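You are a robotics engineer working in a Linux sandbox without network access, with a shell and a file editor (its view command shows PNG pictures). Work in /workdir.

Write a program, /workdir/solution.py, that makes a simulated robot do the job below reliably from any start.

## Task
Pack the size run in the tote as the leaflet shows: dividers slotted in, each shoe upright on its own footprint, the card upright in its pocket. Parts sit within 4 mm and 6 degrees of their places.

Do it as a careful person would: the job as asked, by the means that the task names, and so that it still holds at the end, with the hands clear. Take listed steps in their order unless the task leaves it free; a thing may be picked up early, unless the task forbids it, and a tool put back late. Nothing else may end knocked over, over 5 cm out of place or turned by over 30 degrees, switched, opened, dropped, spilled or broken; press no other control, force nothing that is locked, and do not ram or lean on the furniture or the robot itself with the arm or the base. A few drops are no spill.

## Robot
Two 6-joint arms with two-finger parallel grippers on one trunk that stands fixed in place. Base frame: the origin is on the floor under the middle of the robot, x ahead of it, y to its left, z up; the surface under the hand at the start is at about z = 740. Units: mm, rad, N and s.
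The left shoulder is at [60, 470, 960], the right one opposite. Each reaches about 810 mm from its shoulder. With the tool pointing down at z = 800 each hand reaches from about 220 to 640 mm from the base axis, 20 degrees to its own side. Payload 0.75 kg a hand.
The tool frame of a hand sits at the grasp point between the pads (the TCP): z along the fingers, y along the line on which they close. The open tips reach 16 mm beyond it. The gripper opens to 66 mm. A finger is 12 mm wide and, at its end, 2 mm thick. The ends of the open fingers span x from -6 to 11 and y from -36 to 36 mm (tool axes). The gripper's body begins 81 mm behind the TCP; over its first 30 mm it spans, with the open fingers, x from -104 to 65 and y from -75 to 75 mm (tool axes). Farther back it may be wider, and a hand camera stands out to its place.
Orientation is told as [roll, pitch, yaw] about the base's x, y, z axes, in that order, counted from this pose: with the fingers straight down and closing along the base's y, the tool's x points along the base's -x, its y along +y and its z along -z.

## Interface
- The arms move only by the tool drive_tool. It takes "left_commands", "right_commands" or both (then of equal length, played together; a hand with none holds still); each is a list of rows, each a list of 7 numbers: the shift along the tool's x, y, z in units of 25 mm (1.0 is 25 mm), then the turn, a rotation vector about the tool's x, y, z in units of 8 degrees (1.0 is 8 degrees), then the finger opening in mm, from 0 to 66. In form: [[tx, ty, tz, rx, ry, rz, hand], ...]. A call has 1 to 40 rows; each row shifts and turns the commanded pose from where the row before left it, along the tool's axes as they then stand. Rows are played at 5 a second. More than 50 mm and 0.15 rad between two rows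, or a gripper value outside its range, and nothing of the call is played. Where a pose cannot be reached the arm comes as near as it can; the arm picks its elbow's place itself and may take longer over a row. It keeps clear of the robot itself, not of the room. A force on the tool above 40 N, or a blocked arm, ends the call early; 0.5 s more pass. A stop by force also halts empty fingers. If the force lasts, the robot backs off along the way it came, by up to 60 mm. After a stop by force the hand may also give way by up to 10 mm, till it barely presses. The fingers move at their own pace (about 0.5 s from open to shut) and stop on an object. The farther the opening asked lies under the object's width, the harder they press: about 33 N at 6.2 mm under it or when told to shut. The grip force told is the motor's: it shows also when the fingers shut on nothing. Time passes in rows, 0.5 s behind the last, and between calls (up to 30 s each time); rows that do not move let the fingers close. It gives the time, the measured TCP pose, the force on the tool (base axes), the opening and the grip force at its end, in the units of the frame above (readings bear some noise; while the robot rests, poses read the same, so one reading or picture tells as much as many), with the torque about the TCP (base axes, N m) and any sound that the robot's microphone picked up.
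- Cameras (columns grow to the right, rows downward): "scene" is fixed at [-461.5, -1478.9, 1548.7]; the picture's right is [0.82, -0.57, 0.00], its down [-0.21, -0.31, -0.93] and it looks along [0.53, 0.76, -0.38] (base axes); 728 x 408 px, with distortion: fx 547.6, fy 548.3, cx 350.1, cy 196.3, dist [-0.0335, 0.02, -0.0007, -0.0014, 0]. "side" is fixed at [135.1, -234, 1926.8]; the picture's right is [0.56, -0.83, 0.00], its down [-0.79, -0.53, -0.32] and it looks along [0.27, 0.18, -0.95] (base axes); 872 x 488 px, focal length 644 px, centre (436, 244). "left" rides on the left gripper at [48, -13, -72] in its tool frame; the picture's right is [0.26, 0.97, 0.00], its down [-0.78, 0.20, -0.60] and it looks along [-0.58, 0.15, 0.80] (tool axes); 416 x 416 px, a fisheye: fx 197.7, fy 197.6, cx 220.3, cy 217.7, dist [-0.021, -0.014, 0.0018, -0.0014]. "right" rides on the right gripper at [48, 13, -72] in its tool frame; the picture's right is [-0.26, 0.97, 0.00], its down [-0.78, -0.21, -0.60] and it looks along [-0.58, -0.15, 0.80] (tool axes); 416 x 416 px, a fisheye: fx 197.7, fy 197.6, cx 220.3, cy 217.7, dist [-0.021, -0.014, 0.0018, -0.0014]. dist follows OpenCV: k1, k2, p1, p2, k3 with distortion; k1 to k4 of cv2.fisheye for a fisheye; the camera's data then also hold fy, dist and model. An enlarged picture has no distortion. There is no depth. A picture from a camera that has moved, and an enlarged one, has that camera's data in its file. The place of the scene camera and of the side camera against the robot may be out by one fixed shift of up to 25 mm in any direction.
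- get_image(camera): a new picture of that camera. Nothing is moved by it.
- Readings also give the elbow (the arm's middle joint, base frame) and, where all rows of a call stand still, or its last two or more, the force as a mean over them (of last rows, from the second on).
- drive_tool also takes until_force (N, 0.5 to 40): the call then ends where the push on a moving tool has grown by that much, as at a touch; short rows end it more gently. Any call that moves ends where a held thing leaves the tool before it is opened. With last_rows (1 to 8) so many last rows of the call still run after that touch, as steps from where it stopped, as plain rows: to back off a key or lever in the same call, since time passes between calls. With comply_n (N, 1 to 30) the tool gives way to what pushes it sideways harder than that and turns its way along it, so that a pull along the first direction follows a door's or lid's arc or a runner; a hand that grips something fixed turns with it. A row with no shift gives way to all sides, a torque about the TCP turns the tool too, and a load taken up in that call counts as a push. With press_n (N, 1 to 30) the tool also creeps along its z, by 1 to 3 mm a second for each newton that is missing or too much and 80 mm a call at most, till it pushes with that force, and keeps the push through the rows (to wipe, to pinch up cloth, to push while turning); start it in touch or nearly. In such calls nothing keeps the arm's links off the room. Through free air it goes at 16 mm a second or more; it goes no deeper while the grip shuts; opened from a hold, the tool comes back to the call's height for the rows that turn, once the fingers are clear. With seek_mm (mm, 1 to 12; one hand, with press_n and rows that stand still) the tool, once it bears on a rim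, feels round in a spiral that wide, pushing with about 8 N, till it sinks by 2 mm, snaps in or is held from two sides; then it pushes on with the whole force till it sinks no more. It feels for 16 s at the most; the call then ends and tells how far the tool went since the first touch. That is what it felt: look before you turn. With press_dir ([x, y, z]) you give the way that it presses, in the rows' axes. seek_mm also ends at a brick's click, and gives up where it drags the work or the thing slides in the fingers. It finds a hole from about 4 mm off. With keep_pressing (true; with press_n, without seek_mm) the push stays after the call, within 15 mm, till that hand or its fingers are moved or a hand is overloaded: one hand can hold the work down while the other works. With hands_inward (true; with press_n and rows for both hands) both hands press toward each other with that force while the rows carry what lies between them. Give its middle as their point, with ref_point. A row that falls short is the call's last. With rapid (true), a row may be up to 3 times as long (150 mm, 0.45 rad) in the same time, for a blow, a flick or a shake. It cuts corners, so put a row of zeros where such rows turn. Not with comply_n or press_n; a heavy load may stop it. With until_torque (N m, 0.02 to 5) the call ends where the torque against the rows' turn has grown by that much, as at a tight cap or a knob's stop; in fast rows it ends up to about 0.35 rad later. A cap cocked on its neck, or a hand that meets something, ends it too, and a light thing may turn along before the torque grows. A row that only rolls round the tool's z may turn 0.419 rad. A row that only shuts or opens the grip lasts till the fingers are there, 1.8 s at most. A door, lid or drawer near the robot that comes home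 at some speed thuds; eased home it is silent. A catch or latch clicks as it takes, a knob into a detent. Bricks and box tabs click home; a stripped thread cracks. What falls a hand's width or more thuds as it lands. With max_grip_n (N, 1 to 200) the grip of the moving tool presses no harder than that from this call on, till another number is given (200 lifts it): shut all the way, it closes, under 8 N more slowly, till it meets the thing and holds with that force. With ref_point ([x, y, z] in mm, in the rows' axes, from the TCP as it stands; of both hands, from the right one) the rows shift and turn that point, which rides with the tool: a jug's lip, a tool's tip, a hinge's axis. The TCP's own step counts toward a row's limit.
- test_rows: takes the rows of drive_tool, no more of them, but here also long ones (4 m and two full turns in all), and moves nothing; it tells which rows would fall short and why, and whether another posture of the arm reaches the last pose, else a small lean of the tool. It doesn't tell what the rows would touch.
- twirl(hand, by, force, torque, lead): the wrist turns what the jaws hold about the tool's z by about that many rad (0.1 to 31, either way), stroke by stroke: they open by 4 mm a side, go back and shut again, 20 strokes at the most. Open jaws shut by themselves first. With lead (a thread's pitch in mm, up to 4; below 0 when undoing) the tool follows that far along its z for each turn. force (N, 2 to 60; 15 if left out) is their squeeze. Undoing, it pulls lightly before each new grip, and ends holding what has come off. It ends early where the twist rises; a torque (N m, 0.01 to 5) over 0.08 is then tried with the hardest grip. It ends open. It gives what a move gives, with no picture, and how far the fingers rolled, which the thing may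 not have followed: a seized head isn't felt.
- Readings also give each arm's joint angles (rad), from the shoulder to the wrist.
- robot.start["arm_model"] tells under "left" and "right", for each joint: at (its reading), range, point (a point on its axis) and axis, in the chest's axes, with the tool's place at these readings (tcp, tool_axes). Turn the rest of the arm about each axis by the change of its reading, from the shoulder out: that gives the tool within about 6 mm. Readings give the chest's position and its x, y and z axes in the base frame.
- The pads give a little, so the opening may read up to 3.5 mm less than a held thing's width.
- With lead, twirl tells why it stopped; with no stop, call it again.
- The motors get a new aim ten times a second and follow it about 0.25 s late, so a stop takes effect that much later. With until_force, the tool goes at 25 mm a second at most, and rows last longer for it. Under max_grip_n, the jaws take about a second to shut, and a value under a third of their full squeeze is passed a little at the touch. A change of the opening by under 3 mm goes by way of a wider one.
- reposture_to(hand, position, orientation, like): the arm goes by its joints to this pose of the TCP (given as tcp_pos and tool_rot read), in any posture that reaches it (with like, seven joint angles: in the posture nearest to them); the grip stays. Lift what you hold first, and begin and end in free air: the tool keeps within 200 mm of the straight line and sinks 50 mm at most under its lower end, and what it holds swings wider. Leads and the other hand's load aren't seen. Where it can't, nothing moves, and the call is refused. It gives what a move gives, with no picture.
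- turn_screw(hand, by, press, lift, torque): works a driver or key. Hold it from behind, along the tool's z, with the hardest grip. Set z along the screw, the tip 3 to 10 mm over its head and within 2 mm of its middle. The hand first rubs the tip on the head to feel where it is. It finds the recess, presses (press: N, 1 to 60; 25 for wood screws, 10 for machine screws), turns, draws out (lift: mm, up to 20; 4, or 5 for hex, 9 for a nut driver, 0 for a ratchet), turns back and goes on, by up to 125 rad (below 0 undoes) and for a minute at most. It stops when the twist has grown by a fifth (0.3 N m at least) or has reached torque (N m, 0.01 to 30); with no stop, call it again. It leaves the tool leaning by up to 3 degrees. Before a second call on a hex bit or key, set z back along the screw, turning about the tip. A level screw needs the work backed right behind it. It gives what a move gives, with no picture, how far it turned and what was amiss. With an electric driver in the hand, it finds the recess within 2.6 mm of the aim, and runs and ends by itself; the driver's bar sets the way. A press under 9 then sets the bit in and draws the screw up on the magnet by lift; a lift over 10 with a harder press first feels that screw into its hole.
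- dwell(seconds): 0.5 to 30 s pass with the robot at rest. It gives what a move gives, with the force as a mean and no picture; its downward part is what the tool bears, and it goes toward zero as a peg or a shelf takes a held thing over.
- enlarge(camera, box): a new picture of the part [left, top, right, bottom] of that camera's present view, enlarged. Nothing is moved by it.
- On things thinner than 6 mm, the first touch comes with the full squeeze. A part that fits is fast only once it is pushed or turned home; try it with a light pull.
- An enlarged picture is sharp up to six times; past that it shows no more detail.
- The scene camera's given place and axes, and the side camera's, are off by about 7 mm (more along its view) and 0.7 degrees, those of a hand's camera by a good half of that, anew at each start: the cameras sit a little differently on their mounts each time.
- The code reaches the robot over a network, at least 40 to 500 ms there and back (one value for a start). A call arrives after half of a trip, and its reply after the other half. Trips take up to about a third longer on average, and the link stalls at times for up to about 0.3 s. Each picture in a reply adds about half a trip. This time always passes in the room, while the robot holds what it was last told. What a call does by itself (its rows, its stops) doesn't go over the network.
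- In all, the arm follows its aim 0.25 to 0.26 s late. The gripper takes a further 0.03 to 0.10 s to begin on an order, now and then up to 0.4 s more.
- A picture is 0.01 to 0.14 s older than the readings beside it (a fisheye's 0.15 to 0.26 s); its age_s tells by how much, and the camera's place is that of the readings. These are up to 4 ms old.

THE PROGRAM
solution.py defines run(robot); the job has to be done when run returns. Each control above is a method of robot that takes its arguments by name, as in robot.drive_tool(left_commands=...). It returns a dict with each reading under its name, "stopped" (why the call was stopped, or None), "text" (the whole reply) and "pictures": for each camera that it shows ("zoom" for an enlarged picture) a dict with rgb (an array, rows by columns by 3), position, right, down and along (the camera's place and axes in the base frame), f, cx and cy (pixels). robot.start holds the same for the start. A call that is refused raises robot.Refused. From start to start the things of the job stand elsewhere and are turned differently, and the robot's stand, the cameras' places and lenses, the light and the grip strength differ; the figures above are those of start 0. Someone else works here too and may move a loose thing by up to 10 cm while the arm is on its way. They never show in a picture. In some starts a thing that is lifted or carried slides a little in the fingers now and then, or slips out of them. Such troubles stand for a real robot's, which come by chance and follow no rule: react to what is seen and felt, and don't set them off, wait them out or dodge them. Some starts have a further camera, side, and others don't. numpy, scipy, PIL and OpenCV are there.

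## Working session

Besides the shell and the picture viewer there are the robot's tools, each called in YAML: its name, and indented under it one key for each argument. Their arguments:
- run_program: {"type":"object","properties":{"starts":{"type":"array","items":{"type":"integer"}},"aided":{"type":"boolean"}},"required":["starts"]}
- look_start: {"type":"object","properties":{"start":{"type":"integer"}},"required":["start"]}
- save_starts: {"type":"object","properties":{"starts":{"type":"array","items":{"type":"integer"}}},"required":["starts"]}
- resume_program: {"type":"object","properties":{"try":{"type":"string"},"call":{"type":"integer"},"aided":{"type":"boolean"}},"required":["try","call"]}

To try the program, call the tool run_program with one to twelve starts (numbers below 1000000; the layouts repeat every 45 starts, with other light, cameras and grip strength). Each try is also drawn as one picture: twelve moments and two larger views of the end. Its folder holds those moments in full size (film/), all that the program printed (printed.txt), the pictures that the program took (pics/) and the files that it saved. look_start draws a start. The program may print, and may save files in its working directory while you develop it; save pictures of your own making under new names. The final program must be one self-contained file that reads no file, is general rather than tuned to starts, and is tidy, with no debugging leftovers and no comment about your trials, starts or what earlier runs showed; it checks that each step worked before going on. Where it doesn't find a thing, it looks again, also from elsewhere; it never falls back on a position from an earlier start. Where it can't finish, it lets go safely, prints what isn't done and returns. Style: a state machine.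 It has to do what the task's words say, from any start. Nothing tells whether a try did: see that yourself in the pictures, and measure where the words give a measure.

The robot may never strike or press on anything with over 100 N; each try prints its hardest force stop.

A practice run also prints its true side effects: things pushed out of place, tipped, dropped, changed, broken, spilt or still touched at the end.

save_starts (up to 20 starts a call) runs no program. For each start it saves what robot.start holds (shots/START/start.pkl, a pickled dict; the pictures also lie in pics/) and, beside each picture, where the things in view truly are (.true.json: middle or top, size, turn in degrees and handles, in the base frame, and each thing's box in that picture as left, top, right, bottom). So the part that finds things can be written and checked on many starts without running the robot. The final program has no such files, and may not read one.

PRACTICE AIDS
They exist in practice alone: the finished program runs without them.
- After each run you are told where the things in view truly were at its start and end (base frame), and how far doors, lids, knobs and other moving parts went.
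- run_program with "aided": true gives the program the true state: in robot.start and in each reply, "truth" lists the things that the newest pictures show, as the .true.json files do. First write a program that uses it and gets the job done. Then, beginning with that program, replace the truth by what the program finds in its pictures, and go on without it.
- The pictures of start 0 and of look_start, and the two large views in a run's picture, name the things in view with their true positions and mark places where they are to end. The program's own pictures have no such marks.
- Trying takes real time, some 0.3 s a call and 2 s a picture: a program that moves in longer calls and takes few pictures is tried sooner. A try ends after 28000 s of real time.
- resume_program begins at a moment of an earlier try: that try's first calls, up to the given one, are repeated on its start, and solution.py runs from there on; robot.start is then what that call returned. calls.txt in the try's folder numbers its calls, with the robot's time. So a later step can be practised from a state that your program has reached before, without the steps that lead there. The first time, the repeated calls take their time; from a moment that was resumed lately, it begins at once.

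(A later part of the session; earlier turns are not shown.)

```bash
cd /workdir; cat dev/src/50_arm.py
```

```text
# ---------------------------------------------------------------- an arm

UPPER_ARM, UPPER_BEND, FOREARM, WRIST = 305.85, 0.1959, 300.0, 199.8
REACH, SPARE = 603.0, 6.0                   # of the wrist from the shoulder; what plans leave for corrections
JOINT_LIMITS = np.array([(-2.9, -1.7, 0.3, -2.9, 0.25, -2.95), (2.9, 1.15, 2.95, 2.9, 2.1, 2.95)])
OPEN = 66.0
UP = np.array([0.0, 0.0, 1.0])
FINGERTIPS = shift(-3, 0, -12)              # the tool, from the point where the pads meet a thing


def links(joints):
    """The poses of the elbow, the wrist and the tool, from the shoulder."""
    elbow = turn_z(joints[0]) @ turn_y(joints[1] + UPPER_BEND) @ shift(z=UPPER_ARM) @ turn_y(joints[2] - UPPER_BEND)
    wrist = elbow @ shift(z=FOREARM) @ turn_z(joints[3]) @ turn_y(joints[4])
    return elbow, wrist, wrist @ turn_z(joints[5]) @ shift(z=WRIST)


def joints_for(tools):
    """The joint angles that bring the tool nearest to poses from the shoulder, and what reach it lacks."""
    x, y, z = np.moveaxis(tools[..., :3, 3] - WRIST * tools[..., :3, 2], -1, 0)
    distance = np.sqrt(x * x + y * y + z * z)
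    bend = np.arccos((np.clip(distance, 50, REACH) ** 2 - UPPER_ARM ** 2 - FOREARM ** 2) / (2 * UPPER_ARM * FOREARM))
    waist = np.arctan2(y, x)
    upper = np.arccos(z / distance) - np.arctan2(FOREARM * np.sin(bend), UPPER_ARM + FOREARM * np.cos(bend))
    c, s, cf, sf = (f(angle)[..., None] for angle in (waist, upper + bend) for f in (np.cos, np.sin))
    x, y, z = np.moveaxis(tools[..., :3, :3], -2, 0)
    x, y = c * x + s * y, c * y - s * x
    x, z = cf * x - sf * z, sf * x + cf * z
    joints = [waist, upper - UPPER_BEND, bend + UPPER_BEND, np.arctan2(y[..., 2], x[..., 2]),
              np.arccos(np.clip(z[..., 2], -1, 1)), np.arctan2(z[..., 1], -z[..., 0])]
    return np.stack(joints, -1), distance - REACH


def aim_for(joints, senses):
    """The command at which the soft joints, turning in these senses, come to rest at these angles."""
    lever = np.hypot(*links(joints)[1][:2, 3]) / 1000
    sag, friction = np.array([(0, 2.2 * lever, 0.55, 0, 0, 0), (0.06, 1.7 * lever, 0.48, 0.2, 0.2, 0.13)]) * DEG
    return joints - sag + senses * friction


def steps_between(path):
    """The shift and turn, in the tool's axes, from each set of joint angles to the next."""
    poses = [links(joints)[2] for joints in path]
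    return np.array([to_vector(inverse(a) @ b) for a, b in zip(poses, poses[1:])])


def aslant(tool, height):
    """The pose, shifted aside so that tilted fingers that are this much higher still pass the thing between them."""
    closing = tool[:3, 1]
    return shift(*-closing[:2] * closing[2] * min(height, 25) / max(1 - closing[2] ** 2, 0.2)) @ tool


def camera_pose(picture):
    axes = np.array([picture["right"], picture["down"], picture["along"]]).T
    return frame(Rotation.from_matrix(axes).as_matrix(), picture["position"])


class Arm:
    """One arm with its camera. Its joints and poses are the true ones, as far as it is calibrated."""

    # How far the shoulder, the joints' zeros and the camera's mount may be from where they are told.
    DOUBT = np.r_[spread((60, 60, 20), (1, 1, 10)), np.full(6, 3 * DEG), spread(6, 0.7)]

    def __init__(self, robot, side, pair, floor):
        self.robot, self.side, self.sign = robot, side, 1 if side == "left" else -1
        self.pair = pair
        self.told_shoulder = shift(60, 470 * self.sign, 960)
        self.rough_shoulder = floor @ self.told_shoulder
        self.errors, self.sightings = np.zeros(18), []
        self.note(robot.start)
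        self.aim, self.senses, self.opening = self.readings, np.ones(6), OPEN
        self.bias, self.at_rest = np.zeros(6), True
        picture = robot.start["pictures"][side]
        self.told_mount = inverse(self.told_shoulder @ links(self.readings)[2]) @ camera_pose(picture)
        self.lens = View(picture, np.eye(4), 1)
        self.balances = []
        self.load = self.hold = None
        self.width, self.slipped = 0.0, False

    # where it is

    def note(self, reply):
        turned = [self.sign * -1, 1, 1, self.sign * -1, 1, self.sign * -1]
        self.readings = np.array(reply[self.side + "_joint angles"])[[0, 1, 3, 4, 5, 6]] * turned
        self.gap, self.force = reply[self.side + "_finger_gap"], np.array(reply[self.side + "_ft_force"])

    @property
    def shoulder(self):
        return self.rough_shoulder @ from_vector(self.errors[:6])

    @property
    def joints(self):
        return self.readings + self.errors[6:12]

    @property
    def limits(self):
        return JOINT_LIMITS + self.errors[6:12]

    @property
    def mount(self):
        return self.told_mount @ from_vector(self.errors[12:])

    @property
    def tool(self):
        return self.shoulder @ links(self.joints)[2]

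    def nearest(self, tool):
        return joints_for(inverse(self.shoulder) @ tool)[0]

    def allows(self, joints):
        return (joints == np.clip(joints, *self.limits)).all(-1)

    def strain(self, tools):
        """What it costs to work at these poses: a stretched arm is unsteady."""
        joints, lack = joints_for(inverse(self.shoulder) @ tools)
        return np.where((lack < -SPARE) & self.allows(joints), (np.maximum(lack + 50, 0) / 38) ** 2, np.inf)

    def reaches(self, tools):
        return self.strain(tools) < np.inf

    def limbs(self, joints=None, gap=None):
        """The arm as bodies, the two fingers first."""
        joints, gap = self.joints if joints is None else joints, self.gap if gap is None else gap
        shoulder = self.shoulder
        elbow, _, tool = (shoulder @ pose for pose in links(joints))
        return [Body(FINGER, tool @ shift(y=gap / 2)), Body(OTHER_FINGER, tool @ shift(y=-gap / 2)),
                Body(PALM, tool), Body(FOREARM_MESH, elbow),
                Body(UPPER_ARM_MESH, shoulder @ turn_z(joints[0]) @ turn_y(joints[1]))]

    def carried(self, joints=None):
        """What the hand holds, as a list of bodies."""
        tool = self.shoulder @ links(self.joints if joints is None else joints)[2]
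        return [Body(self.load.mesh, tool @ self.hold)] if self.load else []

    def calibrate(self):
        """Fits the errors to the sightings of the tote; returns by how many sigmas each is missed."""
        def misses(errors):
            shoulder, mount = self.rough_shoulder @ from_vector(errors[:6]), self.told_mount @ from_vector(errors[12:])
            return np.concatenate([
                weight @ to_vector(inverse(camera) @ shoulder @ links(readings + errors[6:12])[2] @ mount)
                for readings, camera, weight in self.sightings] + [errors / self.DOUBT])

        result = least_squares(misses, self.errors, x_scale=self.DOUBT, max_nfev=4)
        self.errors = result.x
        return np.linalg.norm(result.fun[:-18].reshape(-1, 6), axis=1)

    # moving

    def take_command(self):
        """Commands the pose that was read at the start, so that the aim is known from here on."""
        position, orientation, like = (list(self.robot.start[f"{self.side}_{name}"])
                                       for name in ("tcp_pos", "tool_rot", "joint angles"))
        with contextlib.suppress(self.robot.Refused):
            self.note(self.robot.reposture_to(hand=self.side, position=position, orientation=orientation, like=like))

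    def follow(self, path, opening=None, pace=40, rest=0):
        """Goes through these joint angles, by pace mm a row at most."""
        self.opening = self.opening if opening is None else opening
        aims, readings = [self.aim], self.readings
        for goal in path:
            change = (goal - self.errors[6:12] - readings) * self.senses
            readings = np.where((change < -0.1 * DEG) | (change > 0), goal - self.errors[6:12], readings)
            self.senses = np.where(change < -0.1 * DEG, -self.senses, self.senses)
            aim = aim_for(readings, self.senses) + self.bias
            steps = steps_between(np.linspace(aims[-1], aim, 9)).reshape(-1, 2, 3)
            count = int(8 * (np.linalg.norm(steps, axis=2) / (pace, pace / 330)).max()) + 1
            aims += list(np.linspace(aims[-1], aim, count + 1)[1:])
        aims += aims[-1:] * rest
        for first in range(0, len(aims) - 1, 40):
            batch = aims[first:first + 41]
            rows = [row + [float(self.opening)] for row in (steps_between(batch) / spread(25, 8)).tolist()]
            reply = self.robot.drive_tool(**{self.side + "_commands": rows})
            for arm in self.pair:
                arm.note(reply)
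            self.at_rest = False
            self.aim = self.readings if reply["stopped"] or "the commanded pose" in reply["text"] else batch[-1]
            if reply["stopped"]:
                self.slipped = "left the tool" in reply["stopped"] and self.gap < 1
                raise Trouble(f"the {self.side} arm was stopped: {reply['stopped']}")
        self.bias = (self.bias + self.aim - aim_for(self.readings, self.senses)) / 2

    def slide(self, *tools, **options):
        """Goes from pose to pose in straight lines."""
        path = []
        for start, end in zip((self.tool,) + tools, tools):
            step = to_vector(inverse(start) @ end)
            count = int(np.linalg.norm(step / spread(12, 6))) + 1
            path += [self.nearest(start @ from_vector(step * part / count)) for part in range(1, count + 1)]
        return self.follow(path, **options)

    def grip(self, opening):
        self.follow([], min(opening, OPEN), rest=2)
        self.bias = np.zeros(6)

    def feels(self):
        """Whether the gap between the shut fingers suits what they are to hold."""
        return self.gap > 0.7 * self.width - 1.5 and not self.slipped

    def seize(self, part, pose, grasp):
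        """Shuts the fingers on the part, which is at this pose."""
        self.grip(0)
        LOG('  gap', self.gap, round(grasp.width, 1), round(grasp.span, 1))
        self.width, self.slipped = grasp.width, False
        if not self.feels():
            raise Trouble(f"the fingers have missed the {part.name}")
        if self.gap > grasp.span + 4:
            raise Trouble(f"the fingers have caught more than the {part.name}")
        self.load, self.hold = part, inverse(self.tool @ inverse(grasp.pose) @ grasp.held) @ pose

    def let_go(self):
        """Opens the fingers a little and draws them off."""
        self.load = None
        self.grip(self.gap + 10)
        self.slide(shift(z=25) @ aslant(self.tool, 25), pace=20)

    @property
    def foot(self):
        """The ends of the load's underside, or else the fingertips, in the tool's axes."""
        if self.load:
            return apply(self.hold, [(self.load.half, 0, 0), (-self.load.half, 0, 0)])
        return apply(inverse(FINGERTIPS), [(0, 25, 0), (0, -25, 0)])

    def stray(self, tool):
        """How far the foot is aside from where this pose would put it."""
        return np.linalg.norm((apply(self.tool, self.foot) - apply(tool, self.foot))[:, :2], axis=1).max()

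    def eased(self, tool):
        """The pose, leaned a little about the foot so that the big, sticky joints need not go sideways."""
        pivot = apply(tool, self.foot).mean(0)
        wrist, wanted = (apply(pose, (0, 0, -WRIST)) for pose in (self.tool, tool))
        turn = np.clip(np.cross(UP, wrist - wanted) / (wanted[2] - pivot[2]), -DEG, DEG)
        return from_vector(np.r_[pivot, turn]) @ shift(*-pivot) @ tool

    def above(self, tool):
        return self.tool[2, 3] - tool[2, 3]

    def ease_to(self, tool, height):
        self.slide(self.eased(shift(z=height) @ tool))

    def settle(self, tool, tolerance):
        """Brings the foot within the tolerance over or under where this pose would put it."""
        height = self.above(tool)
        for _ in range(5):
            if self.stray(tool) < tolerance:
                return
            self.ease_to(tool, height)
            LOG('    settle', round(self.stray(tool), 1), round(self.above(tool), 1), self.force)

    def lower(self, tool, step, tolerance=np.inf, slack=3):
        """Goes down to the pose in steps, within the tolerance of its line.

        It backs off from what it meets, unless no more than the slack is left to go.
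        """
        def line(height):
            return tool if self.load else aslant(tool, height)

        rebuffs = 0
        for _ in range(40):
            if self.above(tool) < 1.2:
                return
            self.settle(line(self.above(tool)), tolerance)
            above = max(self.above(tool), 1)
            height = above - above / np.ceil(above / step)
            self.ease_to(line(height), height)
            lag = self.above(tool) - height
            LOG('    lower', round(height), 'stray', round(self.stray(line(height)), 1), 'lag', round(lag, 1), self.force, self.gap)
            if lag > 1.5 and self.force[2] > max(7, 15 - 2 * lag):
                if self.above(tool) < slack:
                    return
                rebuffs, self.bias = rebuffs + 1, np.zeros(6)
                self.ease_to(line(height), self.above(tool) + 5)
                if rebuffs == 3:
                    break
                self.settle(line(height), 1.0)
        raise Trouble(f"the {self.side} hand meets something on its way down")

    def rise(self, height):
        """Goes straight up till the hand and its load are at least this high."""
        for _ in range(3):
            lack = height - min(body.points[:, 2].min() for body in self.limbs()[:3] + self.carried())
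            if lack > 0:
                self.slide(shift(z=lack + 5) @ self.tool, pace=20)

    # looking

    def look(self, points=None):
        """A view from the hand's camera, enlarged to these points if that gains anything."""
        if not all(arm.at_rest for arm in self.pair):
            reply = self.robot.dwell(seconds=0.5)
            for arm in self.pair:
                arm.note(reply)
                arm.at_rest = True
        pose = self.tool @ self.mount
        region = None
        if points is not None:
            pixels = self.lens.pixels(apply(inverse(pose), points))
            middle, half = (pixels.min(0) + pixels.max(0)) / 2, np.ptp(pixels, axis=0).max() / 2 + 6
            if np.linalg.norm(np.abs(middle - self.lens.centre) + half) < 0.95 * self.lens.f:
                region = np.r_[middle - half, middle + half].round().tolist()
        if region:
            picture = self.robot.enlarge(camera=self.side, box=region)["pictures"]["zoom"]
        else:
            picture = self.robot.get_image(camera=self.side)["pictures"][self.side]
        return View(picture, pose, np.median(self.balances, 0) if self.balances else grey_balance(picture["rgb"]))
```

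```bash
cd /workdir; cat dev/src/60_bench.py
```

```text
# ---------------------------------------------------------------- the bench: room to move, and looking

DOWN = np.diag([-1.0, 1.0, -1.0, 1.0])      # the tool, pointing down and closing along y
CRUISE = 88.0                               # over all that stands on the table
LEAFLET = joined([box(180 + top / 2, 480, -280, 185, 0, top, ANY) for top in range(40, 281, 40)])
BACK_WALL = box(430, 600, -1000, 1000, 0, 900, ANY)
TRUNK = box(-300, 125, -1250, 310, -220, -120, ANY)     # from the left shoulder
SIGHT = unit(np.array([0.0, -0.3, 1.0]))    # the middle of what the fingers leave free of a picture
ATTITUDES = np.array([turn_z(yaw * DEG) @ turn_y(pitch * DEG) @ turn_x(roll * DEG) @ DOWN
                      for yaw in range(0, 360, 15) for pitch in (-40, -25, -10, 5, 20) for roll in (-25, 0, 25)])


class Relief:
    """The height of the bodies over each spot of the table, widened by a margin."""

    PITCH, CORNER = 2.0, np.array([-700.0, -1000.0])

    def __init__(self, bodies, margin):
        self.heights = np.zeros((1000, 650), np.float32)
        triangles = np.vstack([body.points[body.mesh.faces] for body in bodies])
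        triangles = triangles[np.argsort(triangles[:, :, 2].max(1))]
        for corners, top in zip(self.cells(triangles), triangles[:, :, 2].max(1)):
            cv2.fillConvexPoly(self.heights, corners, float(top))
        width = 2 * round(margin / self.PITCH) + 1
        self.heights = cv2.dilate(self.heights, cv2.getStructuringElement(cv2.MORPH_ELLIPSE, (width, width)))

    def cells(self, points):
        return np.rint((points[..., :2] - self.CORNER) / self.PITCH).astype(np.int32)

    def under(self, points):
        cells = np.clip(self.cells(points), 0, (649, 999))
        return self.heights[cells[..., 1], cells[..., 0]]

    def clearance(self, points):
        return (points[..., 2] - self.under(points)).min(-1)


class Bench:
    """The arms and the things on the table."""

    def __init__(self, robot):
        self.arms = []
        self.arms += [Arm(robot, side, self.arms, shift(-470, 0, -TABLE)) for side in ("left", "right")]
        self.tote = Body(TOTE, np.eye(4))
        self.things, self.tote_lost, self.headroom = [self.tote], False, CRUISE

    def other(self, arm):
        return self.arms[arm is self.arms[0]]

    def standing(self, *but):
        """The things whose place is known and that no hand holds."""
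        but = but + tuple(arm.load for arm in self.arms)
        return [thing for thing in self.things if thing.pose is not None and thing not in but]

    def in_tote(self, pose):
        return (np.abs((inverse(self.tote.pose) @ pose)[:2, 3]) < (HALF_LENGTH + 8, HALF_WIDTH)).all()

    def surroundings(self):
        return [Body(LEAFLET, np.eye(4)), Body(BACK_WALL, np.eye(4)), Body(TRUNK, self.arms[0].shoulder)]

    def airspace(self, arm, drops):
        """A test of whether the arm and its load are clear of everything at given joint angles.

        The other arm counts where it is when it has gone down by each of the drops. An arm that
        is too near to something may stay as near for the first part of its way.
        """
        relief, other = Relief(self.standing() + self.surroundings(), 10), self.other(arm)
        points = cloud(other.limbs() + other.carried(), 15)
        neighbour = cKDTree(np.vstack([points - UP * drop for drop in drops]))

        def margins(joints):
            points = cloud(arm.limbs(joints, OPEN)[:4] + arm.carried(joints), 15)
            return np.array([points[:, 2].min() - self.headroom + 6, relief.clearance(points) - 5,
                             neighbour.query(points, distance_upper_bound=22)[0].min() - 22])

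        present = np.minimum(margins(arm.joints) - 1, 0)
        return lambda joints: (margins(joints) > present * (np.abs(joints - arm.joints).sum() < 0.5)).all()

    def route(self, arm, goal, free):
        """Joint angles that lead through free air to the goal, or None."""
        def leg(a, b):
            return all(free(joints) for joints in np.linspace(a, b, int(np.abs(b - a).sum() / 0.12) + 3)[1:-1])

        start = arm.joints
        if leg(start, goal):
            return [goal]
        for rise, fold in itertools.product((0.12, 0.3, 0.55), (0, 0.3, 0.6)):
            tuck = np.array([0, -rise - 0.6 * fold, fold, 0, rise - 0.4 * fold, 0])
            for via in ([(start + goal) / 2 + tuck], [start + tuck, goal + tuck]):
                path = [start, *np.clip(via, *arm.limits), goal]
                if all(map(free, path[1:-1])) and all(map(leg, path, path[1:])):
                    return path[1:]
        return None

    def travel(self, arm, goals, opening=None, drops=(0,)):
        """Takes the arm to the first of these joint angles to which the way is free."""
        free = self.airspace(arm, drops)
        for goal in itertools.islice(filter(free, filter(arm.allows, goals)), 8):
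            path = self.route(arm, goal, free)
            if path:
                return arm.follow(path, opening, pace=30 if arm.load else 47)
        raise NoWay(f"the {arm.side} arm finds no free way")

    def park(self, arm):
        """Draws the arm back, out of the other arm's way."""
        if arm.sign * (arm.shoulder[1, 3] - arm.tool[1, 3]) > 130:
            self.travel(arm, [np.array([waist * arm.sign, -0.2, 1.9, 0, 1.4, arm.joints[5] * 0.7])
                              for waist in (-0.1, 0.3, 0.7)])

    def viewpoints(self, arm, target, distances):
        """Joint angles from which the arm's camera sees the target, and the directions to the camera."""
        tools = np.repeat(ATTITUDES, len(distances), 0)
        cameras = tools @ arm.mount
        directions = -cameras[:, :3, :3] @ SIGHT
        tools[:, :3, 3] = target + directions * np.tile(distances, len(ATTITUDES))[:, None] - cameras[:, :3, 3]
        good = arm.reaches(tools) & (tools[:, 2, 3] > self.headroom + 25)
        return arm.nearest(tools[good]), directions[good]

    def face(self, arm, target, direction, distances):
        """Moves the arm so that it looks at the target, as nearly from this direction as it can."""
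        joints, directions = self.viewpoints(arm, target, distances)
        cost = np.linalg.norm(directions - unit(direction), axis=1) + 0.04 * np.abs(joints - arm.joints).sum(1)
        self.travel(arm, joints[np.argsort(cost)], OPEN, (0, 45, 90) if self.other(arm).load else (0,))

    def look(self, arm, points=None):
        view = arm.look(points)
        view.covers = arm.limbs()[:2] + self.other(arm).limbs()
        return view

    def view_of(self, target, direction, distances, points=None):
        """A view of the target from the nearer arm."""
        arm = min(self.arms, key=lambda arm: np.linalg.norm(arm.shoulder[:3, 3] - target))
        self.park(self.other(arm))
        self.face(arm, target, direction, distances)
        return self.look(arm, points)

    def views_of(self, stations, distances, points=None):
        """Views from those of the stations that can be reached; each is a target and the slant of the view."""
        views = []
        for target, slant in stations:
            with contextlib.suppress(NoWay):
                views.append(self.view_of(np.array(target), np.r_[slant, 1], distances, points))
        return views

    def close_views(self, spot):
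        """Enlarged views of the spot from three sides."""
        return self.views_of([(spot, slant) for slant in ((0, 0), (-0.4, 0.5), (-0.4, -0.5))],
                             [270, 330], spot + lattice((-110, 110), [0]))

    @property
    def landmarks(self):
        """The tote with the dividers that are seated in it."""
        return [self.tote] + [thing for thing in self.standing()
                              if thing.mesh in (LONG_DIVIDER, CROSS_DIVIDER) and thing.packed]

    def anchor(self, view, others):
        """Corrects the view's pose by what it shows of the tote."""
        fit = Fit([view], self.landmarks, others, spread(1.0, 0.2), (4, 2, 1.2), view.pose)
        LOG('    anchor', round(fit.quality, 2), fit.matched, fit.vector / spread(1, 1))
        if fit.quality > 0.3 and fit.matched > 40:
            view.pose = inverse(fit.motion) @ view.pose
            view.covers = moved(view.covers, inverse(fit.motion) @ view.covers[0].pose)

    def follow_tote(self, views, others):
        """Brings the tote's pose up to date, if the views show enough of it."""
        fit = refine(views, self.landmarks, others, spread((3, 3, 0.01), (0.001, 0.001, 1)))
        LOG('    tote', round(fit.quality, 2), fit.matched, fit.vector / spread(1, 1))
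        if fit.quality < 0.25 and fit.expected > 250:
            self.tote_lost = True
            raise Trouble("the tote is not where it was")
        if fit.quality > 0.55 and fit.matched > 150:
            self.move_tote(fit.pose)

    def move_tote(self, pose):
        move([thing for thing in self.standing() if self.in_tote(thing.pose)], level(pose))

    def tie(self, views, others):
        """Makes the views and the tote's pose agree."""
        self.follow_tote(views, others)
        for view in views:
            self.anchor(view, others)

    def look_with_both(self, arm, points):
        """A view from this arm, and one of the points from the other arm, both tied to the tote."""
        views = [self.look(arm), self.look(self.other(arm), points)]
        self.tie(views, self.standing() + arm.carried())
        return views

    def seek_tote(self, view, width, turns):
        """The Fit of the tote with all that is in it, within width and these turns of where it is expected."""
        group = [thing for thing in self.standing() if self.in_tote(thing.pose)]
        poses = [self.tote.pose @ turn_z(turn * DEG) for turn in turns]
        fits = [Fit([view], moved(group, pose), [], spread(20, 5), (14, 9, 5, 3, 2, 1.5))
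                for pose in distinct(search([view], group, [], poses, width, width // 8 + 1), 2, 0)]
        fit = max(fits, key=lambda fit: fit.quality)
        LOG('sight', round(fit.quality, 2), fit.matched, to_vector(fit.pose) / spread(1, 1), view=view, bodies=[Body(TOTE, fit.pose)])
        return fit if fit.quality > 0.5 and fit.matched > 100 else None

    def views_round_tote(self, arm):
        """Takes the arm from place to place over the tote, and yields a view from each."""
        self.park(self.other(arm))
        for x, y in ((0, 0), (-60, 100), (-60, -100), (60, 0)):
            self.face(arm, apply(self.tote.pose, (x, y, 0)), np.array([-0.4, 0.4 * arm.sign, 1]), [430])
            yield self.look(arm)

    def regain_tote(self, arm):
        for view in self.views_round_tote(arm):
            fit = self.seek_tote(view, 128, range(-24, 25, 8))
            if fit:
                self.move_tote(fit.pose)
                self.tote_lost = False
                return
        raise Trouble("the tote is not to be found")

    # calibration

    def learn(self, arm, view, width, turns):
        """Learns about the arm from where its view shows the tote; returns whether it does."""
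        fit = self.seek_tote(view, width, turns)
        if fit is None:
            return False
        if not arm.sightings:
            arm.rough_shoulder = inverse(level(fit.pose)) @ arm.rough_shoulder
        view.pose = inverse(fit.pose) @ view.pose
        fit = Fit([view], [self.tote], [], spread(20, 5), (1.5,), view.pose)
        doubt = inverse(fit.information + fit.prior) + np.diag(spread(0.4, 0.08) ** 2)
        weight = np.linalg.cholesky(inverse(doubt)).T
        arm.sightings.append((arm.readings, inverse(fit.motion) @ view.pose, weight))
        arm.balances.append(view.floor_balance(self.tote))
        misses = arm.calibrate()
        LOG('  misses', arm.side, misses.max().round(1), arm.errors / np.r_[spread(1, 1), [DEG] * 6, spread(1, 1)])
        if misses.max() > 7:
            raise Trouble("the sightings of the tote do not agree")
        return True

    def calibrate(self, arm):
        """Looks at the tote in very different postures and fits the arm's errors to what it sees."""
        arm.sightings = []
        if not any(self.learn(arm, view, 240, range(-24, 25, 8)) for view in self.views_round_tote(arm)):
            raise Trouble("the tote is not to be found")
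        joints, directions = self.viewpoints(arm, np.array([-20, 20 * arm.sign, 0]), [250, 350, 450])
        joints = joints[directions[:, 2] > 0.62]
        for _ in range(16):
            seen = np.array([sighting[0] for sighting in arm.sightings] + [arm.readings])
            novelty = np.linalg.norm((joints[:, None] - seen) * (3, 2, 2, 1.5, 1.5, 0.7), axis=2).min(1)
            self.travel(arm, joints[np.argsort(-novelty)])
            self.learn(arm, self.look(arm), *((64, (-6, 0, 6)) if len(arm.sightings) < 4 else (0, (0,))))
            if len(arm.sightings) == 10:
                return
        raise Trouble(f"the {arm.side} camera does not see the tote well enough")

    def confirm(self, arm):
        """Makes sure that the tote still stands where this arm has seen it."""
        if not any(self.learn(arm, view, 0, (0,)) for view in self.views_round_tote(arm)):
            raise Trouble("the tote is not where it was")
```

View /workdir/runs/034_start40/film.png

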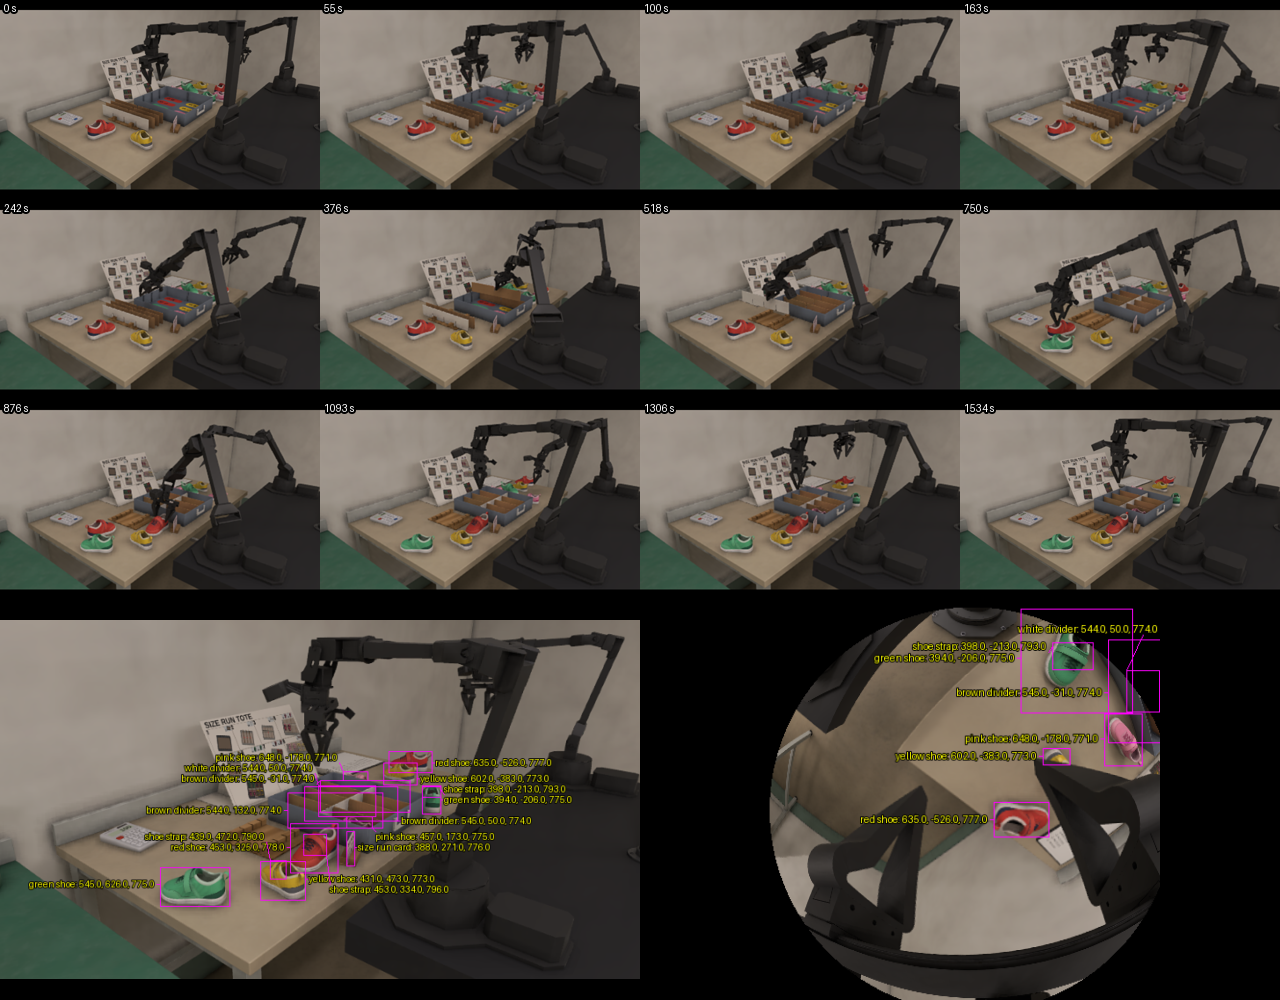

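```bash
cd /workdir/dev; grep -l "next_leg" *.py; ls ../shots | tr '\n' ' '; ls ../runs/034_start40; for f in $(grep -l next_leg t*.py | tail -2); do echo "## $f"; cat $f; done; nproc; free -g
```

```text
t22.py
t27.py
t32.py
t34.py
0 1 10 11 12 13 14 15 16 17 18 19 2 3 4 5 6 7 8 9 calls.txt
film
film.png
pics
printed.txt
solution.py
## t32.py
from dbg import *
# planning for the two real falls
for r,c,name,pos,e in (('022_start3',958,'left red shoe',(80,-89.7,44),(-7.5,14.3,62.6)),('022_start7',572,'left yellow shoe',(-6.6,26,63.4),(10.8,-.7,-1.9))):
    old=snap(r,c); rob=types.SimpleNamespace(start=pickle.load(open('/workdir/shots/0/start.pkl','rb')),Refused=KeyError); job=Job(rob)
    for a,b in zip(job.bench.things,old.bench.things): a.pose=b.pose; a.packed=getattr(b,'packed',0)
    for a,b in zip(job.bench.arms,old.bench.arms): a.errors,a.rough_shoulder=b.errors,b.rough_shoulder
    shoe=[p for p in job.parts if p.name==name][0]; shoe.pose=frame(Rotation.from_euler('ZYX',e,True).as_matrix(),pos)
    t=time.time(); leg=next_leg(job.bench,job.waiting); print(DESCRIBE(leg),time.time()-t,(shoe.pose@leg.grasp)[:3,:3][2])
## t34.py
from dbg import *
import dbg
dbg.LOG=lambda *a,**k: print(a[2],end=' ') if 'righting' in a[0] else 0
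for r,cs in (('024_start51',(433,785,905)),('024_start53',(810,899,953,1204)),('024_start59',(544,)),('027_start54',(457,779,895,1084)),('027_start57',(740,1059,1475,1542,1700,1796))):
    for c in cs:
        job=fresh(r,c); t=time.time(); leg=next_leg(job.bench,job.waiting)
        print(r[-2:],c,leg and (leg.part.name[:-5],DESCRIBE(leg),round(np.arccos(-(leg.part.pose@leg.grasp.pose)[2,2])/DEG),round(apart(leg.grasp.pose,leg.grasp.held)[1])),round(time.time()-t,1))
2
               total        used        free      shared  buff/cache   available
Mem:               3           0           2           0           1           3
Swap:              0           0           0
```

```bash
cd /workdir; cat dev/src/30_parts.py; sed -n 1,200p dev/src/20_mesh.py
```

```text
# ---------------------------------------------------------------- the parts

TABLE = 740.0
FLOOR, RIM = 4.0, 72.0                      # heights in the tote
HALF_LENGTH, HALF_WIDTH, WALL = 175.5, 164.5, 4.0
CELL_LENGTH, CELL_WIDTH = 173.0, 81.0
PRINT_SCALE = 0.976                         # the footprints are printed a little closer than the cells
BOARD_HEIGHT, RACK_PITCH, STAND_FLOOR = 60.0, 36.0, 6.0
POCKET_FLOOR, POCKET_TOP = 30.0, 62.5
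LEFT_FOOTPRINT = [
    (-65.2, 0.0), (-60.8, -15.9), (-46.0, -22.6), (-29.9, -22.4), (-14.0, -21.6), (1.9, -23.7),
    (17.5, -26.9), (33.6, -28.2), (49.5, -25.4), (61.9, -16.0), (66.1, -0.8), (61.4, 14.3),
    (49.1, 24.5), (33.3, 28.6), (17.1, 28.3), (1.3, 25.9), (-14.6, 23.8), (-30.5, 23.5),
    (-46.5, 22.9), (-60.9, 15.8)]


def cell(index, scale=1.0):
    """The middle of a cell's floor in the tote; 0 to 3 is the near row from the left."""
    return shift(scale * CELL_LENGTH * (index // 4 - 0.5), scale * CELL_WIDTH * (1.5 - index % 4), FLOOR)


def tote_mesh():
    def ring(inset, z):
        radius = max(5 - inset, 1)
        return [(np.sign(np.cos(middle)) * (HALF_LENGTH - inset - radius) + radius * np.cos(middle + turn),
                 np.sign(np.sin(middle)) * (HALF_WIDTH - inset - radius) + radius * np.sin(middle + turn), z)
                for middle in np.array([45, 135, 225, 315]) * DEG for turn in np.array([-45, 0, 45]) * DEG]

    profile = [(1.5, 0), (0, 2), (0, RIM - 1.4), (1.4, RIM), (WALL - 1.4, RIM), (WALL, RIM - 1.4), (WALL, FLOOR)]
    parts = [loft([ring(*level) for level in profile], BLUE)]
    x, y = HALF_LENGTH - WALL, HALF_WIDTH - WALL
    for about, side in itertools.product((np.eye(4), turn_z(np.pi)), (-5.1, 2.1)):
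        parts.append(box(side, side + 3, y - 5, y, FLOOR, 64, BLUE).moved(about))
        parts += [box(x - 5, x, place + side, place + side + 3, FLOOR, 64, BLUE).moved(about)
                  for place in (-CELL_WIDTH, 0, CELL_WIDTH)]
    wall = -HALF_LENGTH
    parts.append(box(wall - 7, wall, -42.5, 42.5, POCKET_FLOOR - 4, POCKET_FLOOR, WHITE))
    parts.append(box(wall - 7, wall - 4, -42.5, 42.5, POCKET_FLOOR, POCKET_FLOOR + 8, WHITE))
    rail = (box(wall - 4, wall, 39, 42.5, POCKET_FLOOR, POCKET_TOP, WHITE)
            + box(wall - 7, wall - 4, 30.5, 42.5, POCKET_FLOOR, POCKET_TOP, WHITE))
    parts += [rail, rail.moved(MIRROR)]
    edge = CubicSpline(np.arange(21), LEFT_FOOTPRINT + LEFT_FOOTPRINT[:1], bc_type="periodic")(np.arange(60) / 3)
    for index in range(8):
        mark = loft([np.c_[edge, np.full(len(edge), z)] for z in (-0.1, 0.02)], index // 2)
        parts.append(mark.moved(shift(y=-0.4) @ cell(index, PRINT_SCALE) @ (MIRROR if index % 2 else np.eye(4))))
    return joined(parts)


def long_divider_mesh():
    half = stack([(2, 170.5, -1.5, 1.5, 29), (2, 170.5, -1.5, 1.5, 53), (6, 170.5, -1.5, 1.5, 60)], BROWN)
    return joined([box(-170.5, 170.5, -1.5, 1.5, 0, 29.01, BROWN), half, half.moved(turn_z(np.pi))])


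def cross_divider_mesh():
    parts = [box(-159.5, 159.5, -1.5, 1.5, 30.99, 60, WHITE)]
    for x0, x1, funnel in ((2, CELL_WIDTH - 2, 4), (CELL_WIDTH + 2, 159.5, 1)):
        tooth = stack([(x0 + 4, x1 - funnel, -1.5, 1.5, 0), (x0, x1, -1.5, 1.5, 7), (x0, x1, -1.5, 1.5, 31)], WHITE)
        parts += [tooth, tooth.moved(turn_z(np.pi))]
    return joined(parts)


def rack_mesh():
    parts = [box(-100, 100, -76, 76, 0, STAND_FLOOR, BROWN)]
    for x, index in itertools.product((-60, 60), range(-2, 3)):
        y0, y1 = np.clip(index * RACK_PITCH + np.array([-15.5, 15.5]), -76, 76)
        parts.append(box(x - 10, x + 10, y0, y1, STAND_FLOOR, 24, BROWN))
    return joined(parts)


TOTE, LONG_DIVIDER, CROSS_DIVIDER, RACK = tote_mesh(), long_divider_mesh(), cross_divider_mesh(), rack_mesh()
SIZE_CARD = box(-37.5, 37.5, -0.75, 0.75, 0, BOARD_HEIGHT, CARD)
CARD_STAND = joined([box(-30, 30, -20, 20, 0, STAND_FLOOR, BROWN), box(-30, 30, 2, 20, 0, 22, BROWN),
                     box(-30, 30, -20, -2, 0, 22, BROWN)])

# The hand in the tool's axes; a finger's y is counted from half the opening.
FINGER = stack([(-20, 20, 7.5, 28, -76), (-25, 27, 7.2, 28, -56), (-26, 28, 6.2, 27.5, -46),
                (-20.7, 18.5, 4.7, 23.5, -32), (-2, 8.5, 0, 1.5, 16)], BLACK)
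OTHER_FINGER = FINGER.moved(MIRROR)
PALM = joined([box(-19, 20, -78, 78, -96, -72, BLACK), box(-40, 20, -30, 30, -225, -96, BLACK),
               box(20, 69, -28, 28, -125, -67, BLACK), box(-116, -36, -28, 28, -138, -93, BLACK)])
FOREARM_MESH = box(-28, 28, -32, 32, -25, 320, BLACK)
UPPER_ARM_MESH = box(-25, 70, -45, 45, 0, 325, BLACK)

# ---------------------------------------------------------------- meshes

# Materials, the most distinctive first. ANY is the unknown background; VAGUE has no clear borders.
PINK, YELLOW, GREEN, RED, BROWN, BLUE, CARD, BLACK, WHITE, CREAM, BEIGE, ANY, VAGUE = range(13)


class Mesh:
    """Triangles, wound anticlockwise as seen from outside, with a material each."""

    def __init__(self, points, faces, materials):
        self.points, self.faces = np.array(points, float), np.array(faces)
        self.materials = np.broadcast_to(materials, len(self.faces))
        shared = {}
        for index, face in enumerate(self.faces.tolist()):
            for a, b in zip(face, face[1:] + face[:1]):
                shared.setdefault((min(a, b), max(a, b)), []).append(index)
        self.edges = np.array(list(shared))
        self.sides = np.array([(pair[0], pair[-1]) for pair in shared.values()])

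    def __add__(self, other):
        return Mesh(np.vstack([self.points, other.points]),
                    np.vstack([self.faces, other.faces + len(self.points)]),
                    np.r_[self.materials, other.materials])

    def moved(self, matrix):
        faces = self.faces if np.linalg.det(matrix) > 0 else self.faces[:, ::-1]
        return Mesh(apply(matrix, self.points), faces, self.materials)

    @functools.lru_cache(maxsize=None)
    def cloud(self, spacing):
        """Points along all edges, at most this far apart."""
        return np.vstack([self.points] + [np.linspace(a, b, int(np.linalg.norm(b - a) / spacing) + 2)[1:-1]
                                          for a, b in self.points[self.edges]])


def joined(meshes):
    return sum(meshes[1:], meshes[0])


def loft(rings, material):
    """A closed skin over rings that run anticlockwise as seen from beyond the last one.

    material is one for all, or a function of the ring and the place on it.
    """
    rings = np.array(rings, float)
    count, n = rings.shape[:2]
    paint = material if callable(material) else lambda ring, place: material
    faces, materials = [], []
    for i, j in itertools.product(range(count - 1), range(n)):
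        a, b = i * n + j, i * n + (j + 1) % n
        faces += [(a, b, b + n), (a, b + n, a + n)]
        materials += [paint(i, j)] * 2
    for j in range(n):
        k, top = (j + 1) % n, (count - 1) * n
        faces += [(count * n, k, j), (count * n + 1, top + j, top + k)]
        materials += [paint(0, j), paint(count - 1, j)]
    return Mesh(np.vstack([*rings, rings[0].mean(0), rings[-1].mean(0)]), faces, materials)


def stack(layers, material):
    """A solid through rectangles (x0, x1, y0, y1, z), lowest first."""
    return loft([[(x0, y0, z), (x1, y0, z), (x1, y1, z), (x0, y1, z)]
                 for x0, x1, y0, y1, z in layers], material)


def box(x0, x1, y0, y1, z0, z1, material):
    return stack([(x0, x1, y0, y1, z0), (x0, x1, y0, y1, z1)], material)


MIRROR = np.diag([1.0, -1.0, 1.0, 1.0])


class Body:
    """A mesh at a pose."""

    def __init__(self, mesh, pose=None):
        self.mesh, self.pose = mesh, pose

    @property
    def points(self):
        return apply(self.pose, self.mesh.points)

    @property
    def middle(self):
        return self.points.mean(0)


def cloud(bodies, spacing):
    return np.vstack([apply(body.pose, body.mesh.cloud(spacing)) for body in bodies])
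```

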